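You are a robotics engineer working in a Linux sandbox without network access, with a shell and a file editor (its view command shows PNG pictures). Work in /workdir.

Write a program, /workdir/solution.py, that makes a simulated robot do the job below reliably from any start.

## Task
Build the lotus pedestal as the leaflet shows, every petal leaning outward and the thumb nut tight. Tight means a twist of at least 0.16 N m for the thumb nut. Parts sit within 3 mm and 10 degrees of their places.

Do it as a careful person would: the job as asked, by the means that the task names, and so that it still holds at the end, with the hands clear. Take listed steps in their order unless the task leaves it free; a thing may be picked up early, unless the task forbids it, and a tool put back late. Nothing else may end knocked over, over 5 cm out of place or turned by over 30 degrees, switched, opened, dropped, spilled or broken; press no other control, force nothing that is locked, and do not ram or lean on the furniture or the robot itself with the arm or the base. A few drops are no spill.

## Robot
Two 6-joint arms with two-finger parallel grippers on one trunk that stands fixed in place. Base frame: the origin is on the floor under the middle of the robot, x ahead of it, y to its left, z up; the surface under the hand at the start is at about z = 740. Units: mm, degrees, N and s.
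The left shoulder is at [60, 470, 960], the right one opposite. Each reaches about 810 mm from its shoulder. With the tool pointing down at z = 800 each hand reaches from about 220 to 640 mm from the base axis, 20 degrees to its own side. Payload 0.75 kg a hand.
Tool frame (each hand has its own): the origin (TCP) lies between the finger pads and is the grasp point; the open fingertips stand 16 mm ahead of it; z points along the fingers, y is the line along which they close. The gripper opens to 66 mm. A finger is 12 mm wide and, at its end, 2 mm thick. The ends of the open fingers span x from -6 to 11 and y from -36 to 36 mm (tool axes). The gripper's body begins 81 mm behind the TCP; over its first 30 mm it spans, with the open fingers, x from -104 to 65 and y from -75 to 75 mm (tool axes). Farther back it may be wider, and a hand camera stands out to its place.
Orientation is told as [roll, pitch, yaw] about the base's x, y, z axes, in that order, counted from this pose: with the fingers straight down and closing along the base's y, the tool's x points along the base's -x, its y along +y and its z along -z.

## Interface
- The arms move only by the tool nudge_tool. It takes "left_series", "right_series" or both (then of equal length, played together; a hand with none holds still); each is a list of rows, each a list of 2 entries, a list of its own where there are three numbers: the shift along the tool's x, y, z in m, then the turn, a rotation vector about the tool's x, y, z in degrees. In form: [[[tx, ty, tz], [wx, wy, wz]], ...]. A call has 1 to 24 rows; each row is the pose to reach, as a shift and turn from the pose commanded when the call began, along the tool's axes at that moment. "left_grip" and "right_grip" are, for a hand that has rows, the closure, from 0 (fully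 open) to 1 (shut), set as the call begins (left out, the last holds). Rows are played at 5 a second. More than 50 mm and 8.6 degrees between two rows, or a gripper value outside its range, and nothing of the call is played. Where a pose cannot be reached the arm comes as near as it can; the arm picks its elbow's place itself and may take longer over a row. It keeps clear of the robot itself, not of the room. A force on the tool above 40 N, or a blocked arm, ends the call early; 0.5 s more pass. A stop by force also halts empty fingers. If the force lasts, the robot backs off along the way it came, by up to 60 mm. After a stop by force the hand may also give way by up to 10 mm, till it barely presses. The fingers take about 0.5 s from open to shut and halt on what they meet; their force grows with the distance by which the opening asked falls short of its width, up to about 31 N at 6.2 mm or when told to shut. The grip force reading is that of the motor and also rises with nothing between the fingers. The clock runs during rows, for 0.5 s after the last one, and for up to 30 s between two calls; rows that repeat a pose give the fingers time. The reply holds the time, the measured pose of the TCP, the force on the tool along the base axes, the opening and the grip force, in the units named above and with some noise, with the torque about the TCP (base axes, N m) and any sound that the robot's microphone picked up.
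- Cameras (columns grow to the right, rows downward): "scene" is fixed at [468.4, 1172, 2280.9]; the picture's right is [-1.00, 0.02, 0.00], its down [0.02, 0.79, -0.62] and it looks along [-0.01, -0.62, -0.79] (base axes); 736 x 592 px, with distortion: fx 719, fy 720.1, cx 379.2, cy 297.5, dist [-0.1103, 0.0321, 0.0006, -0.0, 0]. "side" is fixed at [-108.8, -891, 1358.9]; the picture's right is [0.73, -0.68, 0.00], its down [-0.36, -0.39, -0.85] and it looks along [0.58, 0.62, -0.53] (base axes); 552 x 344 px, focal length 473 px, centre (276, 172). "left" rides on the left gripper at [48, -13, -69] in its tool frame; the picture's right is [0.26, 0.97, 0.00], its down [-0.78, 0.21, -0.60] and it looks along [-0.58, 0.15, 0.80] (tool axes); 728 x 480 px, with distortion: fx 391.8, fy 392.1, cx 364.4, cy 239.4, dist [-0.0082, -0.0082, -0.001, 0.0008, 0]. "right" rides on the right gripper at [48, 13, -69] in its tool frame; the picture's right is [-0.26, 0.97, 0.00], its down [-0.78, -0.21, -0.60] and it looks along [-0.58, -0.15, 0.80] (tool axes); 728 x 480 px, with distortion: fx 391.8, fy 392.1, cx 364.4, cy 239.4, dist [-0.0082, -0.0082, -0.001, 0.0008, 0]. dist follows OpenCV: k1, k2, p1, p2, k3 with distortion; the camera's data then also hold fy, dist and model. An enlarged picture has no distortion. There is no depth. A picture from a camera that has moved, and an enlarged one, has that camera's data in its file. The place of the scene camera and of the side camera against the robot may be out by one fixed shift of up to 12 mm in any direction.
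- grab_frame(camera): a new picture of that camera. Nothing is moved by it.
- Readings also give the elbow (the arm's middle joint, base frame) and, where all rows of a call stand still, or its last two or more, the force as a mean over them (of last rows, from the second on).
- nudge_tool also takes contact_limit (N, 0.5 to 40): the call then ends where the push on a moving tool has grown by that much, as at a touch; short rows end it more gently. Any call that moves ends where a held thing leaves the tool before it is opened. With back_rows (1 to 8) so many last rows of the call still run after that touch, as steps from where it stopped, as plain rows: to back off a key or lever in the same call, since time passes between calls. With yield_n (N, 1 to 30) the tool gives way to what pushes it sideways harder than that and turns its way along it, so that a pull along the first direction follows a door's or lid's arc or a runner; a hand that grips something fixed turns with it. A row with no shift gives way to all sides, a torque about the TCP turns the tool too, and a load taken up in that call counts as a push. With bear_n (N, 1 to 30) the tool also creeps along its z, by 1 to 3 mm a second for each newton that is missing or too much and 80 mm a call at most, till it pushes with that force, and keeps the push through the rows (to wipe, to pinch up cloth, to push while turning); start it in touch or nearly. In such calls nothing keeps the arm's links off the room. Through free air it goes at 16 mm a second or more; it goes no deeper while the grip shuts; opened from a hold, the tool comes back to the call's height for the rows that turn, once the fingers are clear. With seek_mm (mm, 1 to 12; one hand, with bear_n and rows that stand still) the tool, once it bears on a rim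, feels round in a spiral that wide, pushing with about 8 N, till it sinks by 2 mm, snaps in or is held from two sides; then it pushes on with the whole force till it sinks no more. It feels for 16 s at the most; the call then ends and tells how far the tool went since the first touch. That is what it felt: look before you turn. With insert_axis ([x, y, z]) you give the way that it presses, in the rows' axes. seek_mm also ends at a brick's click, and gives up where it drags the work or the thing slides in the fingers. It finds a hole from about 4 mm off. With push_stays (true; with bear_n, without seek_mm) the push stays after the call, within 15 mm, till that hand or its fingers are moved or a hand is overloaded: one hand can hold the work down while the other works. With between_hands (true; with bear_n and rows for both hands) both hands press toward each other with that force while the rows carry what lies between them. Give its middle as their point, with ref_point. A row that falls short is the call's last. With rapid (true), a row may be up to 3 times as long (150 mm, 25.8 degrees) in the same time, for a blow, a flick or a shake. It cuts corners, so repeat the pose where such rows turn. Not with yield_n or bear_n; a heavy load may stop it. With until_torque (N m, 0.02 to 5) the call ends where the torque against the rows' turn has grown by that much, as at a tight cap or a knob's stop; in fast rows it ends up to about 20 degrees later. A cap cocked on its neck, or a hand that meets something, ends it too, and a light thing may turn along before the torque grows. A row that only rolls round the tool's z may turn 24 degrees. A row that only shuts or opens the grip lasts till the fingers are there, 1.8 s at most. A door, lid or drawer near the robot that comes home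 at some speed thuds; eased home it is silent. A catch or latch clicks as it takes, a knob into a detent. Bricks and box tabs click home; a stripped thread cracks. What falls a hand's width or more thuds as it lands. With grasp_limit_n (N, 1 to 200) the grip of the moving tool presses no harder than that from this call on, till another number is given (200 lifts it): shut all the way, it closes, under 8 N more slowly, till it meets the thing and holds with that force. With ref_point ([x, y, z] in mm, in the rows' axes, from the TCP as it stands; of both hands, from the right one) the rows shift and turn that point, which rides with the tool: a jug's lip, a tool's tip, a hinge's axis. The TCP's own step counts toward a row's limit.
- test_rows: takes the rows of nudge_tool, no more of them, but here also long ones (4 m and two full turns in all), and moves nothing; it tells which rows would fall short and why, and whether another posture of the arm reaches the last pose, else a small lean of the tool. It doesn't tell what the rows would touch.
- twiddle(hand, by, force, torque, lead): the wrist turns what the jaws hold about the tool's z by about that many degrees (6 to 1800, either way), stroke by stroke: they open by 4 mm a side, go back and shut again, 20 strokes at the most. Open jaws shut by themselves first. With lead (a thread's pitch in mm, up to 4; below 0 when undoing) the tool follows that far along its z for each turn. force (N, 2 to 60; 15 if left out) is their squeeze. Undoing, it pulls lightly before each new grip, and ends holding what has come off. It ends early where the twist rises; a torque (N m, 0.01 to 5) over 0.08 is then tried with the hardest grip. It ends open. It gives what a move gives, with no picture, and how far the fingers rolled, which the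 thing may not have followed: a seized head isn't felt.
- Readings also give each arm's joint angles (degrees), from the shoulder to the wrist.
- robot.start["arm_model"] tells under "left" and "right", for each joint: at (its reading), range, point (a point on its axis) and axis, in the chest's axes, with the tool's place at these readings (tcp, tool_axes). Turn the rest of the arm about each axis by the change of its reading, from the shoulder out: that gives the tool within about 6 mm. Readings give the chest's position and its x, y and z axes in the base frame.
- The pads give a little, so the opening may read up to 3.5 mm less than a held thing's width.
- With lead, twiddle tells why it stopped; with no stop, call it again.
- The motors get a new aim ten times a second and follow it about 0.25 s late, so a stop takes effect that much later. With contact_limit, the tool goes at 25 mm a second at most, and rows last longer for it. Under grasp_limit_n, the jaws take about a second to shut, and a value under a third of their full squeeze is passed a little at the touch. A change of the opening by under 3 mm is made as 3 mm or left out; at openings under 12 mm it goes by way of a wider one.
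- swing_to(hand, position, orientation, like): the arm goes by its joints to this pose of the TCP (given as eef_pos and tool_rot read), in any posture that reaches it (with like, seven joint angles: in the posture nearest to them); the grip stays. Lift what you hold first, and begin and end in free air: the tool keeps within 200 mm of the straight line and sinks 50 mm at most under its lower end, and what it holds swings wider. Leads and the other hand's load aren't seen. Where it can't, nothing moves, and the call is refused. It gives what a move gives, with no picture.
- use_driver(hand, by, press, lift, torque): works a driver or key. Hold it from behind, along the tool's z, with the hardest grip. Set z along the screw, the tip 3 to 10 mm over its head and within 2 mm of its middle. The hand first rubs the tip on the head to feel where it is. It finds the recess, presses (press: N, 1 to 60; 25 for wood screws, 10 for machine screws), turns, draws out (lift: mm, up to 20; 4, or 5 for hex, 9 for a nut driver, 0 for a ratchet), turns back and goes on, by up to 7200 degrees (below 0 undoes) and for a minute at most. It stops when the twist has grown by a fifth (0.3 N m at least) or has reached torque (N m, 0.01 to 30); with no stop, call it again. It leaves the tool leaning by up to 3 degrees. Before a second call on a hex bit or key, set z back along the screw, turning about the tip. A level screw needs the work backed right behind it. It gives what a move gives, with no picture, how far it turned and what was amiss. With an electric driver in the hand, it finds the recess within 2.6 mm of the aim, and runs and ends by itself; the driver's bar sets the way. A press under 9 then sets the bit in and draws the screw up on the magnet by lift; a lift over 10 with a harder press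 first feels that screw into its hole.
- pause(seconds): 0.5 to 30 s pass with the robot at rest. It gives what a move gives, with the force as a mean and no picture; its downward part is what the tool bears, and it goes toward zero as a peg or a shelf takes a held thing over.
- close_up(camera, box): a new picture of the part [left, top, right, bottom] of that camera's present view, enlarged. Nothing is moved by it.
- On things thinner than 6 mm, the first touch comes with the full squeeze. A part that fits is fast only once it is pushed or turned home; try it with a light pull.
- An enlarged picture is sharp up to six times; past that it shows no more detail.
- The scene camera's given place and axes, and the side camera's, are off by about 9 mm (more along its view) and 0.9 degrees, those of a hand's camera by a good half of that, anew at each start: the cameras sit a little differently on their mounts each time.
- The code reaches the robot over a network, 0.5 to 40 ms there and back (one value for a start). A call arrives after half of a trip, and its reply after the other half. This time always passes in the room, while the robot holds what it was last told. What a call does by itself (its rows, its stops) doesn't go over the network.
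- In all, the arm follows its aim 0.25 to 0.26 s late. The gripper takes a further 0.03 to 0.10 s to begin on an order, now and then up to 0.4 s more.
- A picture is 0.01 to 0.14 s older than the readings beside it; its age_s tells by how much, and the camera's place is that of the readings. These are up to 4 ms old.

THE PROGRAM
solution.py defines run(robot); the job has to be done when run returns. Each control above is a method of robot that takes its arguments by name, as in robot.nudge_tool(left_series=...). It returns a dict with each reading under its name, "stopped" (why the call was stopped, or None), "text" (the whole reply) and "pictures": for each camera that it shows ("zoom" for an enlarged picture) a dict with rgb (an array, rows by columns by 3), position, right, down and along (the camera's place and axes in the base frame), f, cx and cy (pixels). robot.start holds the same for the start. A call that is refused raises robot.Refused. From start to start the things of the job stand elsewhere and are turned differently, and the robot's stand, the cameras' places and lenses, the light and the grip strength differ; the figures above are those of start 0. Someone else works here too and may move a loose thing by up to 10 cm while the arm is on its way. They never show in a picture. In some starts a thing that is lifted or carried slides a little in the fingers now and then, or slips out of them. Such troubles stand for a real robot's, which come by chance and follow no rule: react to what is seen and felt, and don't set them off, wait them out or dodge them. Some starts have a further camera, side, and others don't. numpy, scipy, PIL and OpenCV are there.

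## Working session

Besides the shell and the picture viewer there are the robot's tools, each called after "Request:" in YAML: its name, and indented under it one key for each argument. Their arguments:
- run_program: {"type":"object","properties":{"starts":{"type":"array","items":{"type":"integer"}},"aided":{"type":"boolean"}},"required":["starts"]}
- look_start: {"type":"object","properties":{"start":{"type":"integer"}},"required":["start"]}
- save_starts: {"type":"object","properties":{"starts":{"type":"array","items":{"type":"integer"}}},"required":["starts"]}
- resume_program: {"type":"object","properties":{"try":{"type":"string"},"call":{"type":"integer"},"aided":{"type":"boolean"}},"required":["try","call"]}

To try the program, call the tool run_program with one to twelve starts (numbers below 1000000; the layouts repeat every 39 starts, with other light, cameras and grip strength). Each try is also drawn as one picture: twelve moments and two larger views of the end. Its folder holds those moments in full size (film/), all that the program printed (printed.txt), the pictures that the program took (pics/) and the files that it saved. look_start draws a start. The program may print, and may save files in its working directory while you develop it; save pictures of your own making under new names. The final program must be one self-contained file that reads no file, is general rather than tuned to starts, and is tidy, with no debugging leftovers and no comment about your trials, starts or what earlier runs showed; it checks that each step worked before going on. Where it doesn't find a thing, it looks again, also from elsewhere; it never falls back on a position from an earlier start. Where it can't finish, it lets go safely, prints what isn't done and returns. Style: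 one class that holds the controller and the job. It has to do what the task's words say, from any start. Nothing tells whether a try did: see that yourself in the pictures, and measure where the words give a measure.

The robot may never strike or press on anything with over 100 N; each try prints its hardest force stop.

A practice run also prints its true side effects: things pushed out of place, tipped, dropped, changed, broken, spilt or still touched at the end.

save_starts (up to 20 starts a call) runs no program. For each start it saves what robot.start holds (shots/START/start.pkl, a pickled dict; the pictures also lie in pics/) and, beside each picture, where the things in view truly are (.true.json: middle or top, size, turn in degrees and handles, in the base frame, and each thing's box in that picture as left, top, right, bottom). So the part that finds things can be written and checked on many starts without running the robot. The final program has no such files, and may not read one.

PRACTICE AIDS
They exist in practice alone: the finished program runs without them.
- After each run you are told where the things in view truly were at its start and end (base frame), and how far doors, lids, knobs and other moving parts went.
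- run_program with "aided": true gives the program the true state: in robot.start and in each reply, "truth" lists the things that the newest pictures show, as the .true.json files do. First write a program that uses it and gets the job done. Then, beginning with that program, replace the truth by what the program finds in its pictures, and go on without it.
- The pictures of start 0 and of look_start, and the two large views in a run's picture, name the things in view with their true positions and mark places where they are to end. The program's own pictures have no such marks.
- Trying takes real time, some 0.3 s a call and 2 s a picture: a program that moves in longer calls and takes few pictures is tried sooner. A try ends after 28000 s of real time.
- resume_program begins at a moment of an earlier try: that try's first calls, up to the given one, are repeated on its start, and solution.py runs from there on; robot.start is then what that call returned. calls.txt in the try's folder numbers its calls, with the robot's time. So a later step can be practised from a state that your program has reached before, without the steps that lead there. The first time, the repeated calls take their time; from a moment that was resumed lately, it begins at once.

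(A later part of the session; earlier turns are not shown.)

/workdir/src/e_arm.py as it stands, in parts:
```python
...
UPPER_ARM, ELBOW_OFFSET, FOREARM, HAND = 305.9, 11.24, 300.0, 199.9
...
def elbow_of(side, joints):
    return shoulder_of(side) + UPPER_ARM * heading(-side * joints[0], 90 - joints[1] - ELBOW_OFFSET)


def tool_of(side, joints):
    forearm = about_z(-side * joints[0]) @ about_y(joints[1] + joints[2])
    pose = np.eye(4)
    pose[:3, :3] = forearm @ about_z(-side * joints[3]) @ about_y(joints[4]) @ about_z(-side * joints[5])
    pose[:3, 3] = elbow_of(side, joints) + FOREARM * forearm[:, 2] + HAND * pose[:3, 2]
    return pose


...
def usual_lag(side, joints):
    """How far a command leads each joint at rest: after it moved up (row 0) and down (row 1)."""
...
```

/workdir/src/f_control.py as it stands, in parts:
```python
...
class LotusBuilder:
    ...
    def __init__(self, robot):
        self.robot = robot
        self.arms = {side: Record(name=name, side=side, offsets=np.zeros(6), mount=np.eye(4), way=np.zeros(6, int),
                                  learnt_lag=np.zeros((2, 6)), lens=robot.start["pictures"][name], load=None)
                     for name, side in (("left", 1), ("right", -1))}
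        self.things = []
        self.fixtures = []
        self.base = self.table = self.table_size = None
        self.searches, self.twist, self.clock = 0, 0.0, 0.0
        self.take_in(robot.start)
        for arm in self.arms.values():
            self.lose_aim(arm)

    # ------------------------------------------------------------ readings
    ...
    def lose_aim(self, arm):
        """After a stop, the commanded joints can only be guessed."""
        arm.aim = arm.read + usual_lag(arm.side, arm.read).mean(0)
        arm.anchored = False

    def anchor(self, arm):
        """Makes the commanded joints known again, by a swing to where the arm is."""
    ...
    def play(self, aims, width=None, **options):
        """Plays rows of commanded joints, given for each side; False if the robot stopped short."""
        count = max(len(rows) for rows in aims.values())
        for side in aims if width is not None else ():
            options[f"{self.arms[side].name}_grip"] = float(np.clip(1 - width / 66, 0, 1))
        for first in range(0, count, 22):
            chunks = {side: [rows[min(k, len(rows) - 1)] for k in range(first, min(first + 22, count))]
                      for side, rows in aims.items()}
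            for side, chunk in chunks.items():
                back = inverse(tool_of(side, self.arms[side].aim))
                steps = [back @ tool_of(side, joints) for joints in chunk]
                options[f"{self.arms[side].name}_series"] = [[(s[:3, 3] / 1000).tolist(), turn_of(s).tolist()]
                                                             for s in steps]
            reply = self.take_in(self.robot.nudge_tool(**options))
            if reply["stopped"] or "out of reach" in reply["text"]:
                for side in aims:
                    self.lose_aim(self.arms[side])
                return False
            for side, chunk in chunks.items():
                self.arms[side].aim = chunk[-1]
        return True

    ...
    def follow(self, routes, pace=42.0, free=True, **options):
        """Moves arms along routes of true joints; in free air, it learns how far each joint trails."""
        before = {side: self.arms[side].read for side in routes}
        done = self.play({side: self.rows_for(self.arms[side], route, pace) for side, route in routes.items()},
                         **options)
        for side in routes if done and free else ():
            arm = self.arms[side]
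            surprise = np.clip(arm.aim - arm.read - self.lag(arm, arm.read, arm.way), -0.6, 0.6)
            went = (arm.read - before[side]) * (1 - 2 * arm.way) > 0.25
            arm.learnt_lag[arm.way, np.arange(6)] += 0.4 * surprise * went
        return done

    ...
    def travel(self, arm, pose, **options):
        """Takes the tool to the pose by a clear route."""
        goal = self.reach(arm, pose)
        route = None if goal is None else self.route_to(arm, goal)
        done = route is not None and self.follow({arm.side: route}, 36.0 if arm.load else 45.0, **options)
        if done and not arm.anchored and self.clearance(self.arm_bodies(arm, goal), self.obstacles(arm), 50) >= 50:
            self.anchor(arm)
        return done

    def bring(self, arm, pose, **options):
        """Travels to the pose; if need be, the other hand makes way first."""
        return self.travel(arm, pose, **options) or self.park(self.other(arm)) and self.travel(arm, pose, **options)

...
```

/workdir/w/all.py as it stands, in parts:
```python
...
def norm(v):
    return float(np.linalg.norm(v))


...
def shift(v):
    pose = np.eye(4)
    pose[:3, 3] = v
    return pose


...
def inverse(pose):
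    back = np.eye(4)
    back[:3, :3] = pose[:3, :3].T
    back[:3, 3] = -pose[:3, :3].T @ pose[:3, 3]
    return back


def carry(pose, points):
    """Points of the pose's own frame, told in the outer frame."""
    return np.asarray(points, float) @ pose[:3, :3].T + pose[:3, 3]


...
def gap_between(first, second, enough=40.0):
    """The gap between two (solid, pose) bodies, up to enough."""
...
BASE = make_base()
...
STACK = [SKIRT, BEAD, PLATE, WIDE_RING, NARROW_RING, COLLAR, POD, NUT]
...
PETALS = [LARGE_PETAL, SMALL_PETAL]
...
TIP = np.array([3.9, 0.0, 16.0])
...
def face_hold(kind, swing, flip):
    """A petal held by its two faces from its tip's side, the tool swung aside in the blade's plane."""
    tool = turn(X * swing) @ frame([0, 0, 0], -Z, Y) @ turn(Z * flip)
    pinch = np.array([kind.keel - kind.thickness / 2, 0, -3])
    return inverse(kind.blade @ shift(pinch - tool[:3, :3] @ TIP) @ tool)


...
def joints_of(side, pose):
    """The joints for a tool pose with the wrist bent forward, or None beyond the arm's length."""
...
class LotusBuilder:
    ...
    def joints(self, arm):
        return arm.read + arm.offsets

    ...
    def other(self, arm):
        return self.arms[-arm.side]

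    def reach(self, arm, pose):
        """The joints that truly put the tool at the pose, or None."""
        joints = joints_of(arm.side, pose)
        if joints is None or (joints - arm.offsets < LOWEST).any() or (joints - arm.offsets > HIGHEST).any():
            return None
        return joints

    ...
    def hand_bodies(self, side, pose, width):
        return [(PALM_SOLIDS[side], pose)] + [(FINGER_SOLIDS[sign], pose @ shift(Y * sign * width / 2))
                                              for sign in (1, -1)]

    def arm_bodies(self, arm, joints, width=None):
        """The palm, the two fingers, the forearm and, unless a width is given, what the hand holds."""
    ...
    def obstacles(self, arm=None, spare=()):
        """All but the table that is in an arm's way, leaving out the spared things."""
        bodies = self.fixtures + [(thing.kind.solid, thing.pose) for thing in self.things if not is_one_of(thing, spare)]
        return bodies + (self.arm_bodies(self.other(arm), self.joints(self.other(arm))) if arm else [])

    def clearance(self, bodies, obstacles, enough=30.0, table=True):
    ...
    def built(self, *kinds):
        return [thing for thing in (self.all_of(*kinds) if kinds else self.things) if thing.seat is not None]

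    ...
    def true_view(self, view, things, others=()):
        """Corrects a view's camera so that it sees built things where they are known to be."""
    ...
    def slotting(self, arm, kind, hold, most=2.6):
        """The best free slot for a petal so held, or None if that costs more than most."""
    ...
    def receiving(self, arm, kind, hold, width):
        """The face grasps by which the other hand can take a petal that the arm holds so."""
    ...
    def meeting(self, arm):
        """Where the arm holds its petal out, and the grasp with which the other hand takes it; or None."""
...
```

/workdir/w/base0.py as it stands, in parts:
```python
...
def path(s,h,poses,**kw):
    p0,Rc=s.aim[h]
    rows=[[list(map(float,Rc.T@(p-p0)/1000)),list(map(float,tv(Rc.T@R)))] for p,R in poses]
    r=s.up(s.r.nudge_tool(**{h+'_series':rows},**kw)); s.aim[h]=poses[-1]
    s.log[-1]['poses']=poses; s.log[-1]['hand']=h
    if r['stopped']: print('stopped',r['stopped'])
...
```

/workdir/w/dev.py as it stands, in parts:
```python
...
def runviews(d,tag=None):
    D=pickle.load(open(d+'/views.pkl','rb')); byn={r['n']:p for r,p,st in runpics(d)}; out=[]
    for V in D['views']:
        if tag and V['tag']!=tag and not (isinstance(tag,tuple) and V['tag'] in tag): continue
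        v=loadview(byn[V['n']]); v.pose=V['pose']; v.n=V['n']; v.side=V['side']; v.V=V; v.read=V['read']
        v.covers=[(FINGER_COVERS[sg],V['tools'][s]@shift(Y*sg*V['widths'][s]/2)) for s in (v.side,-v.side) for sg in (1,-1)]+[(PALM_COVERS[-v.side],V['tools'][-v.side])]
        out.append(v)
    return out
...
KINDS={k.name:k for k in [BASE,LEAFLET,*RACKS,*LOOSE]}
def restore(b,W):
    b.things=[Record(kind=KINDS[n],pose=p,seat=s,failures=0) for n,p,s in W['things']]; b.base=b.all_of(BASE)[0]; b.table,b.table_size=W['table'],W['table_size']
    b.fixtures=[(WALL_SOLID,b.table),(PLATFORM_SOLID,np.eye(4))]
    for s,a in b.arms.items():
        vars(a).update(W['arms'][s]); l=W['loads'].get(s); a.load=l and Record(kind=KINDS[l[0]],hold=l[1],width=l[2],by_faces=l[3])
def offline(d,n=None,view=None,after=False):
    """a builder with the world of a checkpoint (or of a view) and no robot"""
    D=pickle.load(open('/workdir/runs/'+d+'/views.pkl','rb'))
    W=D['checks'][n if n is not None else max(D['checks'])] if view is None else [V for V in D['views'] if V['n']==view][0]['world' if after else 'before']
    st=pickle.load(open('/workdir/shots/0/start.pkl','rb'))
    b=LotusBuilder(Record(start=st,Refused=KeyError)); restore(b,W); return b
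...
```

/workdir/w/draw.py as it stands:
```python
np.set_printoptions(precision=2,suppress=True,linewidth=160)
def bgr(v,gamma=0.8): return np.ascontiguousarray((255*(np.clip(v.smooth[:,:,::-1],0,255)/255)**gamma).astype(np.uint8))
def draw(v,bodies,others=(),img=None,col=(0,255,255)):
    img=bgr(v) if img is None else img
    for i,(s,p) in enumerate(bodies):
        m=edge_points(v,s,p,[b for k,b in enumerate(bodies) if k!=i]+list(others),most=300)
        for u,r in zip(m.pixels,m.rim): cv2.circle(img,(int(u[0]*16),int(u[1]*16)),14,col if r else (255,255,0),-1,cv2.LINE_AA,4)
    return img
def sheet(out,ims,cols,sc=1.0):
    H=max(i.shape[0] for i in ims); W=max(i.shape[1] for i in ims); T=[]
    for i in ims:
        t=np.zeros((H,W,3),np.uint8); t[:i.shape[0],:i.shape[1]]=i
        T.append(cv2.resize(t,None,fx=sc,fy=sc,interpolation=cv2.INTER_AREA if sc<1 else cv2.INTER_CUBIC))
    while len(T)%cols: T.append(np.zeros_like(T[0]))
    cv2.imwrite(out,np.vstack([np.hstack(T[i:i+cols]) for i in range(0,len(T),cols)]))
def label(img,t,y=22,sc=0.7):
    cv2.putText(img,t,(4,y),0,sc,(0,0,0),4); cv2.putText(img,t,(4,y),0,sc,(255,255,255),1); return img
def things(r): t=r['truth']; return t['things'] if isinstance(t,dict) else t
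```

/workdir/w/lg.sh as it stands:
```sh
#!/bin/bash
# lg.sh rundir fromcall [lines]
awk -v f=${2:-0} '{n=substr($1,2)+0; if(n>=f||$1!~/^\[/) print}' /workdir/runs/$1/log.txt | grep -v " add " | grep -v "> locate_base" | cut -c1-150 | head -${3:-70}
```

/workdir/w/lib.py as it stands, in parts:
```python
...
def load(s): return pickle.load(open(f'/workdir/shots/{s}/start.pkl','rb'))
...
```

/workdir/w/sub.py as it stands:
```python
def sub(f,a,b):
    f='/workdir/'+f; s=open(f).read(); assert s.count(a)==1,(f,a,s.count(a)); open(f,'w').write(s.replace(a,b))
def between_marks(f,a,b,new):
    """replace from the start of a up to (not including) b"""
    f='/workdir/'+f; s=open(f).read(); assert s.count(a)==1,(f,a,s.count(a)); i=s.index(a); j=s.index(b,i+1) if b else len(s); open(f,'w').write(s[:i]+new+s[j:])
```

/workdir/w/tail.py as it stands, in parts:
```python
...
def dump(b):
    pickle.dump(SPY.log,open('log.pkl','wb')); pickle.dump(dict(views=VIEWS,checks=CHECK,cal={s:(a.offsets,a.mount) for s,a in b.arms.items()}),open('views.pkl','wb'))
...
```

```bash
cd /workdir; cp -r src old/c7; cat > /tmp/ed.py <<'EOF'
exec(open('/workdir/w/sub.py').read())
between_marks('src/e_arm.py','def usual_lag',None,'''def usual_lag(side, joints):
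    """How far a command leads each joint at rest: after it moved up (row 0) and down (row 1).

    Friction and sag grow with the levers on which the weights of the elbow, the wrist and the tool bear on a joint.
    """
    def heights(joints):
        tool = tool_of(side, joints)
        return np.array([elbow_of(side, joints)[2], tool[2, 3] - HAND * tool[2, 2], tool[2, 3]])

    levers = (heights(joints) - [heights(joints + step) for step in np.eye(6)]) / np.radians(100)
    lag = np.array([[0.2, 0.35, 0.12, 0.17, 0.19, 0.26], [-0.14, -0.78, -0.15, -0.16, -0.27, -0.17]])
    lag[:, 1] -= np.array([[0.075, 0.034, 0.054], [0.235, 0.148, 0.131]]) @ levers[1]
    lag[1, 2] -= levers[2] @ [0, 0.21, 0.014]
    lag[:, 3:5] -= levers[3:5, 2] * [0.24, 0.115]
    return lag

''')
EOF
python3 /tmp/ed.py; cat > /tmp/e2.py <<'EOF'
exec(open('/workdir/w/dev.py').read())
np.set_printoptions(precision=2,suppress=True,linewidth=200)
R=np.load('/tmp/lag.npy'); R=R[(R[:,3]==0)&(R[:,4]==0)][::3]
q,dq,lag=R[:,6:12],R[:,12:18],R[:,18:24]
t=time.time(); U=np.array([usual_lag(int(r[1]),r[6:12]) for r in R]); print(len(R),(time.time()-t)/len(R))
for j in range(6):
    for w,m in enumerate((dq[:,j]>0.6,dq[:,j]<-0.6)):
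        e=lag[m,j]-U[m,w,j]; print(j,w,m.sum(),'median %.2f mad %.2f'%(np.median(e),1.48*np.median(np.abs(e-np.median(e)))),end=' | ')
    print()
EOF
python3 /tmp/e2.py
```

```text
3897 0.00036196039369664867
0 0 1005 median -0.02 mad 0.14 | 0 1 893 median -0.00 mad 0.15 | 
1 0 1420 median -0.01 mad 0.20 | 1 1 1095 median 0.05 mad 0.23 | 
2 0 1325 median -0.00 mad 0.27 | 2 1 1232 median 0.02 mad 0.35 | 
3 0 1194 median -0.01 mad 0.22 | 3 1 1099 median 0.03 mad 0.24 | 
4 0 1202 median -0.02 mad 0.27 | 4 1 1588 median -0.01 mad 0.27 | 
5 0 1253 median -0.02 mad 0.29 | 5 1 1220 median 0.01 mad 0.32 | 
```

```bash
cd /workdir; cat > /tmp/e2.py <<'EOF'
exec(open('/workdir/w/dev.py').read())
np.set_printoptions(precision=1,suppress=True,linewidth=200)
out={0:[],1:[]}
for d in sorted(glob.glob('/workdir/runs/02[467]_*')):
    if not os.path.exists(d+'/log.pkl'): continue
    L=pickle.load(open(d+'/log.pkl','rb')); clean={1:True,-1:True}
    for i,e in enumerate(L):
        if e['call']=='swing_to': clean[1 if e['kw']['hand']=='left' else -1]=True
        if e.get('stopped') and 'read' in e:
            for s,nm in ((1,'left'),(-1,'right')):
                moving=nm+'_series' in e['kw']; was=clean[s]; clean[s]=False
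                if not was and not moving: continue
                prev=e['read'][s]; R0=tool_of(s,prev); A0=tool_of(s,e['aim'][s]); got=[]
                for x in L[i+1:i+40]:
                    if x.get('stopped') or (x['call']=='swing_to' and x['kw']['hand']==nm): break
                    if 'read' in x and nm+'_series' in x['kw']:
                        dq=x['read'][s]-prev; prev=x['read'][s]
                        q=joints_of(s,R0@inverse(A0)@tool_of(s,x['aim'][s]))   # aim if the command had been reset to the reading
                        if q is None: continue
                        u=usual_lag(s,prev)[(dq<0).astype(int),np.arange(6)]
                        got.append(np.where(np.abs(dq)>0.6,[q-prev-u,x['aim'][s]-prev-u],np.nan))
                if got:
                    out[int(moving)].append((e['stopped'][:30],np.nanmedian(got[:4],axis=0)))
import warnings
for k in out:
    for kind in ('left the','torque','force'):
        v=np.array([x[1] for x in out[k] if kind in x[0] or kind=='left the' and 'held' in x[0]])
        if len(v): print('moving' if k else 'idle',kind,len(v),'reset-to-reading: med',np.nanmedian(v[:,0],0),'abs',np.nanmedian(np.abs(v[:,0]),0),' as now: med',np.nanmedian(v[:,1],0),'abs',np.nanmedian(np.abs(v[:,1]),0))
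print(set(x[0] for k in out for x in out[k]))
EOF
python3 -W ignore /tmp/e2.py
```

```text
{'stopped in row 1 (left hand): ', 'stopped in row 7 (right hand):', 'stopped in row 3 (right hand):', 'stopped in row 4 (right hand):', 'stopped in row 13 (right hand)', 'stopped in row 9 (right hand):', 'stopped in row 14 (right hand)', 'stopped in row 20 (right hand)', 'stopped in row 4 (left hand): ', 'stopped in row 17 (right hand)', 'stopped in row 11 (right hand)', 'stopped in row 1 (right hand):', 'stopped in row 5 (right hand):', 'stopped in row 6 (right hand):', 'stopped in row 16 (right hand)', 'stopped in row 8 (right hand):', 'stopped in row 5 (left hand): ', 'stopped in row 3 (left hand): ', 'stopped in row 19 (right hand)', 'stopped in row 15 (right hand)', 'stopped in row 12 (right hand)'}
```

```bash
cd /workdir; sed -i "s/e\['stopped'\]\[:30\]/e['stopped']/; /^print(set/d" /tmp/e2.py; python3 -W ignore /tmp/e2.py
```

```text
idle left the 16 reset-to-reading: med [-0.1  0.8  0.2 -0.3 -0.   0.1] abs [0.1 0.8 0.3 0.4 0.2 0.2]  as now: med [ 0.  -0.2 -0.   0.   0.1  0. ] abs [0.2 0.6 0.3 0.3 0.3 0.2]
idle torque 3 reset-to-reading: med [ 0.5  0.2  0.1 -0.9  0.3  0.6] abs [0.5 0.2 0.1 0.9 0.3 0.6]  as now: med [-0.1 -0.  -0.1 -0.1  0.1  0.2] abs [0.1 0.2 0.4 0.3 0.1 0.2]
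idle force 1 reset-to-reading: med [-0.1  0.7  0.1  nan -0.3 -0.1] abs [0.1 0.7 0.1 nan 0.3 0.1]  as now: med [ 0.   0.4 -0.8  nan  0.2  0.7] abs [0.  0.4 0.8 nan 0.2 0.7]
moving left the 35 reset-to-reading: med [-0.   1.1  0.2 -0.2  0.2  0.1] abs [0.2 1.1 0.4 0.4 0.3 0.3]  as now: med [-0.1 -0.   0.1 -0.  -0.1 -0. ] abs [0.1 0.3 0.3 0.2 0.2 0.2]
moving torque 39 reset-to-reading: med [ nan  3.9  0.6  nan -0.4  0.7] abs [nan 3.9 0.6 nan 0.4 0.7]  as now: med [ nan  2.5  0.3  nan -0.5  0.7] abs [nan 2.5 0.3 nan 0.5 0.7]
moving force 1 reset-to-reading: med [-0.3  1.1 -0.5  0.1  0.4  0.5] abs [0.3 1.1 0.5 0.1 0.4 0.5]  as now: med [-0.2 -0.2 -0.5  0.   0.2  0.5] abs [0.2 0.2 0.5 0.  0.2 0.5]
```

```bash
cd /workdir; cat > /tmp/ed.py <<'EOF'
exec(open('/workdir/w/sub.py').read())
f='src/f_control.py'
sub(f,'''                for side in aims:
                    self.lose_aim(self.arms[side])
''','''                for arm in self.arms.values():
                    self.lose_aim(arm)
''')
sub(f,'''        for side in routes if done and free else ():
            arm = self.arms[side]
            surprise = np.clip(arm.aim - arm.read - self.lag(arm, arm.read, arm.way), -0.6, 0.6)
            went = (arm.read - before[side]) * (1 - 2 * arm.way) > 0.25
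            arm.learnt_lag[arm.way, np.arange(6)] += 0.4 * surprise * went
''','''        for arm in [self.arms[side] for side in routes if done and free and self.arms[side].anchored]:
            surprise = np.clip(arm.aim - arm.read - self.lag(arm, arm.read, arm.way), -0.6, 0.6)
            went = (arm.read - before[arm.side]) * (1 - 2 * arm.way) > 0.25
            arm.learnt_lag[arm.way, np.arange(6)] += 0.08 * surprise * went
''')
between_marks(f,'''        done = route is not None and self.follow({arm.side: route}, 36.0''','    def bring','''        if route is not None and not arm.anchored:
            self.anchor(arm)
        return route is not None and self.follow({arm.side: route}, 36.0 if arm.load else 45.0, **options)

''')
EOF
python3 /tmp/ed.py; cat w/dev.py | sed -n 1,80p; grep -h "meeting" runs/027_*/log.txt | grep -c None;  grep -h "meeting" runs/027_*/log.txt | wc -l
```

```text
import sys,json,pickle,glob,time,os
for f in sorted(glob.glob('/workdir/src/[a-z]_*.py')): pass
exec(compile(''.join(open(f).read() for f in sorted(glob.glob('/workdir/src/[a-z]_*.py'))),'/workdir/w/all.py','exec'))
open('/workdir/w/all.py','w').write(''.join(open(f).read() for f in sorted(glob.glob('/workdir/src/[a-z]_*.py'))))
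exec(open('/workdir/w/draw.py').read())
def loadview(path):
    j=json.load(open(path[:-4]+'.json')); j['rgb']=cv2.imread(path)[:,:,::-1].copy()
    v=make_view(j); v.path=path
    return v
def runpics(d):
    L=pickle.load(open(d+'/log.pkl','rb')); ps=[p for p in sorted(glob.glob(d+'/pics/*.png'),key=lambda p:int(os.path.basename(p).split('_')[0])) if '/000_' not in p]
    out=[]; st={}; ps=ps[len(ps)-sum('left_eef_pos' not in r for r in L):]
    for r in L:
        if 'left_eef_pos' in r: st=r
        else: out.append((r,ps[len(out)],st))
    return out
def fitdims(make,par,sig,items,tint=None,rounds=(10,6,4,4,3),slack=(8,8,8,3,3,5),extra=None):
    """joint fit of shape parameters and poses; items=[view,pose,others]"""
    par=np.array(par,float); p0=par.copy(); sig=np.array(sig,float); n=len(par)
    E=[it[1].copy() for it in items]
    for reach in rounds:
        D=[]; cache={}
        for it in items:
            v,pose,oth=it[:3]; key=tuple(it[3:])
            if key not in cache:
                S=make(par,*key); cache[key]=S,[(make(par+np.eye(n)[k]*0.01,*key).points-S.points)/0.01 for k in range(n)]
            S,dV=cache[key]
            m=edge_points(v,S,pose,oth,most=600); e,t=m.edges,m.part
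            if len(t)<3: D.append((np.zeros((1,4)),np.zeros((1,4)),np.zeros((1,6)),np.zeros((1,n)))); continue
            off,w=edges_across(v,m,reach,tint); J=pixel_rates(v,m,pose[:3,3])
            Jp=np.array([(((d[e[:,0]]*(1-t)+d[e[:,1]]*t)@pose[:3,:3].T)*J[:,:3]).sum(1) for d in dV]).T
            D.append((off,w,J,Jp))
        x=np.zeros(n+6*len(items))
        for sg in np.geomspace(reach/2,max(reach/6,0.7),7):
            H=np.zeros((len(x),len(x))); g=np.zeros(len(x)); sup=[]
            H[:n,:n]=np.diag(1/sig**2); g[:n]=-(par+x[:n]-p0)/sig**2
            if extra is not None:
                r0=extra(par+x[:n]); A=np.array([(extra(par+x[:n]+np.eye(n)[k]*0.01)-r0)/0.01 for k in range(n)]).T
                H[:n,:n]+=A.T@A; g[:n]-=A.T@r0
            for i,(off,w,J,Jp) in enumerate(D):
                idx=np.r_[0:n,n+6*i:n+6*i+6]; A=np.c_[Jp,J]
                miss=off-(A@x[idx])[:,None]; b=w*np.exp(-.5*(miss/sg)**2); sup.append((np.minimum(2*w,1)*np.exp(-.5*(miss/1.2)**2)).max(1).mean()); b/=b.sum(1,keepdims=True)+0.15
                tr=0.3/max(sg,1)**2
                H[np.ix_(idx,idx)]+=tr*(A.T*b.sum(1))@A; g[idx]+=tr*A.T@(b*miss).sum(1)
                k=idx[n:]; P=1/np.array(slack,float)**2; H[k,k]+=P; g[k]-=P*(step_between(E[i],items[i][1])+x[k])
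            x+=np.linalg.solve(H,g)
        par+=x[:n]
        for i,it in enumerate(items): it[1]=moved(it[1],x[n+6*i:n+6*i+6])
    return par,np.sqrt(np.diag(np.linalg.inv(H))[:n]),np.array(sup)
def runviews(d,tag=None):
    D=pickle.load(open(d+'/views.pkl','rb')); byn={r['n']:p for r,p,st in runpics(d)}; out=[]
    for V in D['views']:
        if tag and V['tag']!=tag and not (isinstance(tag,tuple) and V['tag'] in tag): continue
        v=loadview(byn[V['n']]); v.pose=V['pose']; v.n=V['n']; v.side=V['side']; v.V=V; v.read=V['read']
        v.covers=[(FINGER_COVERS[sg],V['tools'][s]@shift(Y*sg*V['widths'][s]/2)) for s in (v.side,-v.side) for sg in (1,-1)]+[(PALM_COVERS[-v.side],V['tools'][-v.side])]
        out.append(v)
    return out
def ortho(views,z=740,x=(150,850),y=(-800,800),res=1.0):
    xs=np.arange(x[1],x[0],-res); ys=np.arange(y[1],y[0],-res); G=np.dstack([*np.meshgrid(xs,ys,indexing='ij'),np.full((len(xs),len(ys)),z)])
    out=np.zeros(G.shape,np.uint8); best=np.full(G.shape[:2],-1.0)
    for v in views:
        p=project(v,G); m=np.full(v.size[::-1],255,np.uint8)
        for s,P in v.covers[:2]: cv2.fillConvexPoly(m,cv2.convexHull(np.clip(project(v,carry(P,s.points)),-5000,5000).astype(np.int32)),0)
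        ok=cv2.remap(m,p.astype(np.float32),None,0)>0; d=v.pose[:3,3]-G; q=d[...,2]/np.linalg.norm(d,axis=2)*ok
        im=cv2.remap(bgr(v),p.astype(np.float32),None,1); k=(q>best)&ok; out[k]=im[k]; best[k]=q[k]
    for yy in range(y[0],y[1],100): cv2.line(out,(int((y[1]-yy)/res),0),(int((y[1]-yy)/res),8),(0,255,255)); cv2.putText(out,str(yy),(int((y[1]-yy)/res),20),0,.4,(0,255,255))
    for xx in range(x[0]+50,x[1],100): cv2.line(out,(0,int((x[1]-xx)/res)),(8,int((x[1]-xx)/res)),(0,255,255)); cv2.putText(out,str(xx),(10,int((x[1]-xx)/res)),0,.4,(0,255,255))
    return out
KINDS={k.name:k for k in [BASE,LEAFLET,*RACKS,*LOOSE]}
def restore(b,W):
    b.things=[Record(kind=KINDS[n],pose=p,seat=s,failures=0) for n,p,s in W['things']]; b.base=b.all_of(BASE)[0]; b.table,b.table_size=W['table'],W['table_size']
    b.fixtures=[(WALL_SOLID,b.table),(PLATFORM_SOLID,np.eye(4))]
    for s,a in b.arms.items():
        vars(a).update(W['arms'][s]); l=W['loads'].get(s); a.load=l and Record(kind=KINDS[l[0]],hold=l[1],width=l[2],by_faces=l[3])
def offline(d,n=None,view=None,after=False):
    """a builder with the world of a checkpoint (or of a view) and no robot"""
    D=pickle.load(open('/workdir/runs/'+d+'/views.pkl','rb'))
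    W=D['checks'][n if n is not None else max(D['checks'])] if view is None else [V for V in D['views'] if V['n']==view][0]['world' if after else 'before']
    st=pickle.load(open('/workdir/shots/0/start.pkl','rb'))
    b=LotusBuilder(Record(start=st,Refused=KeyError)); restore(b,W); return b
25
154
```

```bash
cd /workdir; cat > /tmp/e3.py <<'EOF'
exec(open('/workdir/w/dev.py').read())
import re
np.set_printoptions(precision=0,suppress=True,linewidth=200)
for d in sorted(glob.glob('/workdir/runs/027_*')):
    D=pickle.load(open(d+'/views.pkl','rb'))
    for l in open(d+'/log.txt'):
        m=re.match(r'\[(\d+) .*meeting (\w+) -> None',l)
        if not m: continue
        n=int(m[1]); 
        if n not in D['checks']: print('no check',d,n); continue
        b=offline(os.path.basename(d),n); arm=b.arms[1 if m[2]=='left' else -1]; load=arm.load; taker=b.other(arm)
        if not load: continue
        g=b.receiving(arm,load.kind,load.hold,load.width)
        T=inverse(load.hold@load.kind.blade)
        print(d[-7:],n,m[2][0],load.kind.name[0],'tool z',T[:3,2]*100,'y',T[:3,1]*100,'tip',carry(T,TIP),'recv',[x.style for x in g],'slot',[int(bool(b.slotting(taker,load.kind,x.hold,3.2))) for x in g],l.split('None')[1].strip())
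EOF
python3 /tmp/e3.py
```

```text
start12 591 r s tool z [ 99. -16.  -1.] y [16. 99. -5.] tip [ 5. -0.  1.] recv [] slot [] 
start14 521 l l tool z [ 66.   2. -75.] y [  -6. -100.   -8.] tip [-0. -1. -5.] recv [] slot [] 
start15 396 l l tool z [ 88. -23. -41.] y [  0. -87.  50.] tip [ 4. -4. -4.] recv [] slot [] 
start15 650 r s tool z [100.   7.   2.] y [ -7. 100.   2.] tip [ 5. -0.  2.] recv [] slot [] 
start15 663 r s tool z [100.   3.   1.] y [ -3. 100.   2.] tip [ 5. -0.  2.] recv [] slot [] 
start15 843 r s tool z [ 90. -20.  39.] y [  2. -87. -50.] tip [ 3. -3.  6.] recv [(24, 0), (24, 180)] slot [0, 0] 
_start2 392 l l tool z [ 87.  13. -48.] y [-0. 97. 25.] tip [ 1.  2. -3.] recv [] slot [] 
_start2 579 r s tool z [ 97.   1. -25.] y [ -1. 100.   1.] tip [ 4.  0. -3.] recv [] slot [] 
_start2 755 r s tool z [ 80.  31. -51.] y [ 0. 86. 52.] tip [ 1.  3. -4.] recv [] slot [] 
start21 418 l l tool z [ 90. -20. -39.] y [ -3.  86. -50.] tip [ 4. -3. -5.] recv [] slot [] 
start21 720 r s tool z [ 89. -21.  40.] y [ 2. 90. 44.] tip [ 4. -3. 10.] recv [] slot [] 
start26 387 l l tool z [ 92. -26. -28.] y [ -1.  72. -70.] tip [ 4. -4. -3.] recv [] slot [] 
start26 550 r s tool z [100.   1.  -0.] y [ -1. 100.   1.] tip [ 6. -1.  1.] recv [] slot [] 
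start26 707 r s tool z [100.   7.   3.] y [ -7. 100.   2.] tip [ 6. -1.  1.] recv [] slot [] 
start26 721 r s tool z [100.   2.   1.] y [ -2. 100.  -0.] tip [ 5. -0.  5.] recv [] slot [] 
_start3 447 l l tool z [ 88.  24. -41.] y [-0. 86. 50.] tip [ 3.  2. -4.] recv [] slot [] 
start33 686 r s tool z [100.   8.   0.] y [-8. 99. 11.] tip [ 5. -0.  2.] recv [] slot [] 
start33 758 r s tool z [ 88.  23. -42.] y [ -1. -87. -49.] tip [ 3.  3. -5.] recv [] slot [] 
start33 841 r s tool z [ 66.   2. -75.] y [   2. -100.   -1.] tip [ 1. -0. -1.] recv [] slot [] 
start33 943 l s tool z [100.  -4.   1.] y [  4. 100.  -4.] tip [4. 0. 2.] recv [] slot [] 
_start7 651 r s tool z [96. -0. 29.] y [  -0. -100.    0.] tip [2. 2. 6.] recv [] slot [] 
_start7 669 r s tool z [ 96. -15. -26.] y [  0.  87. -49.] tip [ 3. -2. -2.] recv [] slot [] 
_start9 491 l l tool z [ 89.  12. -44.] y [-0. 97. 26.] tip [ 1.  1. -4.] recv [] slot [] 
_start9 524 l l tool z [ 78.  25. -58.] y [-8. 95. 30.] tip [ 2.  2. -8.] recv [] slot [] 
_start9 747 r s tool z [100.   2.   1.] y [ -2. 100.   5.] tip [ 5. -1.  2.] recv [] slot [] 
```

```bash
cd /workdir; cat > /tmp/e3.py <<'EOF'
exec(open('/workdir/w/dev.py').read())
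import re
np.set_printoptions(precision=0,suppress=True,linewidth=200)
C=[]
for d in sorted(glob.glob('/workdir/runs/027_*')):
    D=pickle.load(open(d+'/views.pkl','rb'))
    for l in open(d+'/log.txt'):
        m=re.match(r'\[(\d+) .*meeting (\w+) -> (None)?',l)
        if not m: continue
        n=int(m[1]); 
        if n not in D['checks']: continue
        s=1 if m[2]=='left' else -1; L=D['checks'][n]['loads'].get(s)
        if L: C.append((d[-7:],n,s,L,bool(m[3])))
pickle.dump(C,open('/tmp/holds.pkl','wb'))
b=offline('027_start2')
def gaps(side,kind,hold,width,fh,spare,wider=10):
    giver=b.hand_bodies(side,inverse(hold),width)+b.hand_bodies(side,inverse(hold),width+wider)[1:]
    taker=[body for back in (0,30) for body in b.hand_bodies(-side,inverse(fh)@shift(-Z*back),kind.thickness+2*spare)]
    G=np.array([[gap_between(t,g,20) for g in giver] for t in taker]); i,j=np.unravel_index(G.argmin(),G.shape)
    return G.min(),'pff'[i%3]+'pffff'[j]
for name,n,s,L,none in C:
    if not none: continue
    kind=KINDS[L[0]]; T=inverse(L[1]@kind.blade); out=[]
    for swings,spare,up in (((0,12,-12,24,-24),9,0),((0,12,-12,24,-24),6,0),((0,12,-12,24,-24),9,5),((36,-36),9,0)):
        r=max((gaps(s,kind,L[1],L[2],shift(Z*up)@face_hold(kind,sw,fl),spare)+(sw,fl) for sw in swings for fl in (0,180)))
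        out.append('%.1f %s %d,%d'%r)
    print(name,n,kind.name[0],T[:3,2]*100,'x',T[2,0].round(),out)
EOF
python3 /tmp/e3.py
```

```text
start12 591 s [ 99. -16.  -1.] x -1.0 ['3.0 ff -12,180', '2.7 ff -12,180', '4.1 ff -12,180', '-7.1 ff -36,0']
start14 521 l [ 66.   2. -75.] x 1.0 ['-8.9 fp 12,0', '-8.5 fp 12,180', '-7.7 fp 12,0', '-10.6 ff 36,180']
start15 396 l [ 88. -23. -41.] x 1.0 ['0.5 ff -12,180', '1.7 ff -12,180', '1.6 ff -12,180', '-9.4 pp -36,180']
start15 650 s [100.   7.   2.] x -1.0 ['2.5 ff 0,180', '3.4 ff 0,180', '3.9 ff 12,0', '-7.1 ff -36,180']
start15 663 s [100.   3.   1.] x -1.0 ['3.2 ff 0,180', '3.2 ff 0,180', '4.8 ff 0,180', '-6.5 ff -36,180']
start15 843 s [ 90. -20.  39.] x 1.0 ['5.6 ff 24,180', '5.4 ff 24,0', '7.2 ff 24,0', '2.8 ff 36,0']
_start2 392 l [ 87.  13. -48.] x -1.0 ['-6.4 pp 0,180', '-5.8 ff -12,180', '-5.9 pp 12,0', '-6.7 ff 36,0']
_start2 579 s [ 97.   1. -25.] x -1.0 ['2.9 ff 0,0', '3.4 ff 0,180', '4.4 ff 0,180', '-7.3 ff 36,180']
_start2 755 s [ 80.  31. -51.] x -1.0 ['-9.3 ff 12,180', '-8.1 ff 12,0', '-8.2 ff 12,180', '-8.1 ff -36,0']
start21 418 l [ 90. -20. -39.] x -1.0 ['-2.7 ff -12,0', '-1.5 pp -12,0', '-1.6 pp -12,0', '-9.3 pp -36,180']
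start21 720 s [ 89. -21.  40.] x -1.0 ['3.5 ff 24,0', '3.5 ff 24,0', '5.2 ff 24,0', '-0.1 ff 36,0']
start26 387 l [ 92. -26. -28.] x -1.0 ['-0.6 ff -24,180', '0.9 ff -24,180', '0.6 pp -24,180', '-6.5 pp -36,180']
start26 550 s [100.   1.  -0.] x -1.0 ['3.3 ff 0,180', '3.2 ff 0,180', '4.8 ff 0,180', '-7.4 ff 36,180']
start26 707 s [100.   7.   3.] x -1.0 ['3.4 ff 0,180', '3.9 ff 0,180', '4.7 ff 0,180', '-6.6 ff 36,0']
start26 721 s [100.   2.   1.] x -1.0 ['2.9 ff 0,0', '3.8 ff 0,180', '4.1 ff 0,0', '-7.6 ff -36,180']
_start3 447 l [ 88.  24. -41.] x -1.0 ['-2.1 pp 12,0', '-1.4 ff 12,180', '-1.6 ff 12,180', '-8.6 pp 36,180']
start33 686 s [100.   8.   0.] x -1.0 ['3.1 ff 12,0', '3.8 ff 12,0', '4.5 ff 12,0', '-6.3 ff 36,0']
start33 758 s [ 88.  23. -42.] x 1.0 ['-3.4 ff 12,0', '-1.8 ff 12,0', '-1.4 pp 24,180', '-9.5 pp 36,180']
start33 841 s [ 66.   2. -75.] x 1.0 ['-9.7 fp 0,0', '-10.3 pp -12,0', '-10.4 pp 0,180', '-11.1 ff 36,180']
start33 943 s [100.  -4.   1.] x -1.0 ['3.0 ff 0,0', '3.1 ff 0,0', '4.5 ff 0,0', '-6.5 ff 36,0']
_start7 651 s [96. -0. 29.] x 1.0 ['2.9 ff 0,0', '2.8 ff 0,0', '4.7 ff 0,180', '-5.5 ff -36,0']
_start7 669 s [ 96. -15. -26.] x -1.0 ['1.7 pp -24,0', '1.7 pp -24,0', '1.7 pp -24,0', '-0.4 ff -36,180']
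_start9 491 l [ 89.  12. -44.] x -1.0 ['-3.9 pp 0,180', '-3.9 pp 0,180', '-3.7 pp 0,180', '-4.7 ff 36,180']
_start9 524 l [ 78.  25. -58.] x -1.0 ['-6.0 ff 0,0', '-4.6 ff 0,0', '-4.8 ff 0,0', '-9.6 ff 36,180']
_start9 747 s [100.   2.   1.] x -1.0 ['2.9 ff 0,180', '2.8 ff 0,180', '4.4 ff 0,180', '-6.7 ff 36,180']
```

```bash
cd /workdir; bash w/lg.sh 027_start3 250 14; bash w/lg.sh 027_start3 612 12; cat > /tmp/e3.py <<'EOF'
exec(open('/workdir/w/dev.py').read())
np.set_printoptions(precision=0,suppress=True,linewidth=200)
for d,n in (('027_start3',257),('027_start26',847)):
    b=offline(d,n); arm=[a for a in b.arms.values() if a.load][0]; taker=b.other(arm)
    offer,grasp=b.meeting(arm); print(d,arm.name,b.joints(arm),b.reach(arm,offer),'taker',b.joints(taker),b.tool(taker)[:3,3],b.tool(arm)[:3,3],offer[:3,3])
    pose=b.tool(arm)@arm.load.hold@inverse(grasp.hold)@shift(-Z*62); g=b.reach(taker,pose); print(g)
    for a in (arm,taker): print(a.name,b.clearance(b.arm_bodies(a,b.joints(a)),b.obstacles(a)),[round(b.clearance([x],b.obstacles(a))) for x in b.arm_bodies(a,b.joints(a))])
    if g is not None: print('goal',[round(b.clearance([x],b.obstacles(taker))) for x in b.arm_bodies(taker,g)],taker.width,[round(b.clearance([x],b.obstacles(taker))) for x in b.arm_bodies(taker,g,24)])
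b=offline('027_start3',623)
for a in b.arms.values(): print(a.name,b.joints(a),b.tool(a)[:3,3],a.load and a.load.kind.name,[round(b.clearance([x],b.obstacles(a))) for x in b.arm_bodies(a,b.joints(a))])
print(b.base.pose[:3,3])
EOF
python3 /tmp/e3.py
```

```text
[251 404s]   settle left -> 0.77
[253 405s]   settle left -> 3.17
[254 407s]   grip left -> 54.20
[256 408s]   measure_load left -> 0.80 [-3.0 0.9 0.7 0.2 -1.3 0.1]
[256 408s] > hand_over left
[256 408s]  meeting left -> ([312.2 143.1 997.6 102.7 119.3 -12.2],{width=6.43 style=(12,180) cost=0.43})
[257 413s]  !! hand_over RuntimeError('no way to the other hand')
[257 413s] > hand_over left
[257 413s]  meeting left -> ([312.2 143.1 997.6 102.7 119.3 -12.2],{width=6.43 style=(12,180) cost=0.43})
[258 416s]  !! hand_over RuntimeError('no way to the other hand')
[258 416s] > hand_over left
[258 416s]  meeting left -> ([312.2 143.1 997.6 102.7 119.3 -12.2],{width=6.43 style=(12,180) cost=0.43})
[259 418s]  !! hand_over RuntimeError('no way to the other hand')
[259 418s] > lay_down left
[613 946s]  settle left -> 0.38
[617 949s]  settle left -> 1.58
[618 950s]  peck left -> [0.0 0.0 0.0]
[619 952s]  lower left -> 0.85
[620 952s]  true_view view620 -> 0.64
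[620 952s]  petal_in -> sup=0.89 share=0.18 rise=-0.5
[620 952s]  stands_on_ring right -> False
[621 953s]  grip left -> 21.10
[622 954s]  > confirm_petal right small petal [0.3 -23.0 137.0 0.0 0.0 -89.3]
[623 954s]   true_view view623 -> 0.70
[623 954s]   petal_in -> sup=0.90 share=0.41 rise=0.4
[623 954s] > arrange_base 95
027_start3 left [ 50.  -3. 108.   6.  51. -34.] [ 50.  -3. 109.   6.  51. -34.] taker [ 61.  43.  40.  -0.  98. -60.] [327.   4. 980.] [ 313.  141. 1000.] [312. 143. 998.]
[46. 40. 60. 67. 68. -1.]
left 10.442684564396231 [10, 30, 30, 30, 30]
right 10.442684564396231 [10, 15, 16, 24]
goal [30, 20, 22, 30] 35.9 [30, 20, 21, 30]
027_start26 right [ 22.  50.  72. -52.  33.  81.] [ 56.   2. 100.  16.  33. -32.] taker [ 12.  -2. 101.   0.  82.  -0.] [ 397.  398. 1019.] [ 677. -317.  807.] [ 320.  -33. 1055.]
None
right -0.8094100839598468 [9, 2, 15, 30, -1]
left 30.0 [30, 30, 30, 30]
left [ 79.  25.  81. -32.  68.  -6.] [254.   2. 949.] None [12, 14, 14, 30]
right [  53.   41.   48.   18.   95. -115.] [332. -12. 964.] None [12, 30, 20, 30]
[325.   1. 740.]
```

```bash
cd /workdir; cat > /tmp/e4.py <<'EOF'
exec(open('/workdir/w/dev.py').read())
np.set_printoptions(precision=1,suppress=True,linewidth=200)
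import re
def tv(b,view,things,others):
    v=Record(**vars(view)); s=b.true_view(v,things,others); spot=carry(b.base.pose,Z*150)
    return s,carry(v.pose@inverse(view.pose),spot)-spot
rows=[]
for d in sys.argv[1:]:
    T=open(f'/workdir/runs/{d}/log.txt').read(); ns={int(x) for x in re.findall(r'true_view view(\d+)',T)}
    b=offline(d)
    for v in runviews('/workdir/runs/'+d,('set_on_stud','shift_base','put_on_post','insert')):
        if v.n not in ns or v.V['tag']=='insert' and v.n%3: continue
        restore(b,v.V['before'])
        if not b.built(*PETALS): continue
        held=[(a.load.kind.shape,v.V['tools'][s]@a.load.hold) for s,a in b.arms.items() if a.load]
        s1,c1=tv(b,v,b.built(),held); s2,c2=tv(b,v,b.built(BASE,*STACK),held)
        rows.append((v.V['tag'],s1,s2,norm(c1-c2)))
        if min(s1,s2)<0.56 or norm(c1-c2)>2: print(d[4:],v.n,v.V['tag'],len(b.built(*PETALS)),'%.2f'%s1,c1,'%.2f'%s2,c2)
for t in set(r[0] for r in rows):
    A=np.array([r[1:] for r in rows if r[0]==t]); print(t,len(A),np.percentile(A,[10,50,90],axis=0).T.round(2).tolist())
EOF
python3 /tmp/e4.py 027_start0 027_start14 > /tmp/o1 & python3 /tmp/e4.py 027_start16 027_start21 > /tmp/o2; wait; cat /tmp/o1 /tmp/o2
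```

```text
start0 569 put_on_post 6 0.57 [-2.2 -1.5 -0.6] 0.21 [ 0.  0. -0.]
start0 796 shift_base 10 0.55 [-1.   2.  -1.3] 0.67 [-1.2  2.1 -0.7]
start0 868 shift_base 11 0.57 [-1.2  0.8 -2.9] 0.67 [-1.8  0.9 -0.8]
start0 915 insert 11 0.42 [ 0. -0. -0.] 0.67 [ 0.4  0.  -0.2]
start0 954 put_on_post 12 0.52 [-0.  -1.2  0.5] 0.66 [-0.5 -1.1  0.8]
start0 955 put_on_post 12 0.26 [-0.  0.  0.] 0.46 [-0.  0.  0.]
start0 979 set_on_stud 12 0.49 [ 0. -0. -0.] 0.65 [ 0.8 -1.6 -0.7]
start0 980 set_on_stud 12 0.34 [ 0. -0. -0.] 0.30 [ 0. -0. -0.]
start0 985 set_on_stud 12 0.48 [-0. -0.  0.] 0.63 [ 1.3  0.3 -1.1]
start0 986 set_on_stud 12 0.25 [0. 0. 0.] 0.71 [-0.8  2.8 -1.5]
start0 992 set_on_stud 12 0.49 [ 0. -0.  0.] 0.66 [ 1.4 -1.8  0.1]
start0 993 set_on_stud 12 0.49 [-0. -0. -0.] 0.75 [-1.2  1.1 -1.4]
start0 1012 set_on_stud 12 0.46 [ 0.  0. -0.] 0.67 [ 1.3 -1.7 -0.3]
start0 1013 set_on_stud 12 0.46 [-0.  0.  0.] 0.41 [-0.  0.  0.]
start0 1018 set_on_stud 12 0.46 [ 0.  0. -0.] 0.66 [ 0.8 -1.3 -1.3]
start0 1019 set_on_stud 12 0.34 [ 0. -0. -0.] 0.34 [ 0. -0. -0.]
start0 1024 set_on_stud 12 0.49 [ 0.  0. -0.] 0.65 [ 1.4 -1.5 -0.3]
start0 1025 set_on_stud 12 0.47 [ 0. -0.  0.] 0.30 [ 0. -0.  0.]
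start0 1045 set_on_stud 12 0.48 [-0. -0.  0.] 0.64 [-0.1 -3.2  0.1]
start0 1046 set_on_stud 12 0.43 [0. 0. 0.] 0.30 [0. 0. 0.]
start0 1052 set_on_stud 12 0.52 [ 0.4 -1.5 -1. ] 0.63 [ 0.7 -1.4 -1. ]
start0 1053 set_on_stud 12 0.41 [0. 0. 0.] 0.41 [0. 0. 0.]
start14 588 put_on_post 6 0.48 [ 0. -0. -0.] 0.00 [ 0. -0. -0.]
start14 780 insert 9 0.52 [-0.5 -3.8 -0.3] 0.63 [-0.2 -2.8 -0.9]
start14 783 insert 9 0.50 [-0.9 -3.   0.2] 0.66 [-1.1 -3.1  0.3]
start14 831 insert 9 0.54 [-0.3 -3.2 -0.4] 0.63 [-0.5 -3.1 -0.3]
start14 864 insert 10 0.25 [-0. -0. -0.] 0.57 [-0.8 -2.4 -0.2]
start14 867 insert 10 0.52 [-1.3 -3.1 -0. ] 0.67 [-1.4 -3.1 -0.3]
start14 873 insert 10 0.50 [-1.6 -2.6 -0.3] 0.65 [-1.7 -2.5 -0.5]
start14 880 shift_base 11 0.52 [-0.5 -1.3 -1.5] 0.65 [-1.7 -0.8 -0.2]
start14 895 shift_base 11 0.53 [-0.7  0.5 -1.4] 0.64 [-1.  -0.5  0.8]
start14 907 shift_base 11 0.50 [ 0.  0. -0.] 0.65 [-1.6  0.  -0.7]
start14 912 shift_base 11 0.49 [-0. -0.  0.] 0.67 [-0.4 -1.3 -1.3]
start14 917 shift_base 11 0.56 [-0.9 -1.6 -1.8] 0.67 [-1.9 -1.6 -0.1]
start14 933 shift_base 11 0.38 [-0.  0.  0.] 0.53 [-1.7 -0.9 -0.2]
start14 938 shift_base 11 0.45 [0. 0. 0.] 0.67 [-0.8 -1.4 -0.3]
start14 943 shift_base 11 0.25 [0. 0. 0.] 0.56 [-1.9 -1.2 -0.6]
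start14 948 shift_base 11 0.48 [ 0.  0. -0.] 0.54 [-2.  -2.4 -0.2]
start14 995 put_on_post 11 0.50 [-1.4  1.4 -1.7] 0.28 [ 0. -0.  0.]
start14 1024 set_on_stud 11 0.55 [-0.8  1.1 -0.5] 0.61 [ 0.  -0.2 -1.9]
start14 1025 set_on_stud 11 0.53 [-1.3  1.2 -1.3] 0.67 [-1.1  1.4 -1.9]
shift_base 19 [[0.44, 0.56, 0.64], [0.56, 0.67, 0.75], [0.45, 1.72, 2.32]]
insert 20 [[0.49, 0.65, 0.71], [0.63, 0.69, 0.76], [0.11, 0.28, 0.97]]
put_on_post 12 [[0.48, 0.58, 0.63], [0.22, 0.71, 0.77], [0.01, 0.59, 2.42]]
set_on_stud 18 [[0.34, 0.47, 0.53], [0.3, 0.64, 0.68], [0.0, 1.81, 2.6]]
start16 348 put_on_post 1 0.43 [ 0. -0.  0.] 0.48 [ 0. -0.  0.]
start16 548 shift_base 3 0.46 [ 0. -0.  0.] 0.72 [-0.6 -1.  -0.6]
start16 552 shift_base 3 0.46 [ 0. -0.  0.] 0.74 [-0.4 -0.5 -0.6]
start16 556 shift_base 3 0.53 [ 0.3 -0.2 -0.5] 0.72 [-0.3 -0.6 -0. ]
start21 541 put_on_post 6 0.62 [1.  0.2 0.5] 0.41 [-0.  0.  0.]
start21 656 shift_base 8 0.54 [-1.2  0.7  0.7] 0.86 [-0.9  0.7  0.4]
start21 693 insert 8 0.55 [-0.3 -0.6  1.3] 0.70 [-0.2  0.   0.9]
start21 789 shift_base 10 0.51 [ 0.2 -1.1 -0.2] 0.72 [ 0.1 -0.9 -0.2]
start21 982 put_on_post 11 0.63 [-0.9  0.9 -0.1] 0.49 [-0. -0.  0.]
start21 1007 set_on_stud 11 0.54 [0.  0.5 0.8] 0.72 [ 0.4  0.9 -0.2]
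set_on_stud 4 [[0.55, 0.61, 0.68], [0.7, 0.74, 0.76], [0.14, 0.69, 1.18]]
put_on_post 12 [[0.62, 0.67, 0.76], [0.48, 0.77, 0.85], [0.04, 0.22, 1.33]]
shift_base 10 [[0.46, 0.58, 0.75], [0.72, 0.74, 0.81], [0.2, 0.42, 0.96]]
insert 9 [[0.59, 0.67, 0.74], [0.7, 0.74, 0.79], [0.03, 0.13, 0.49]]
```

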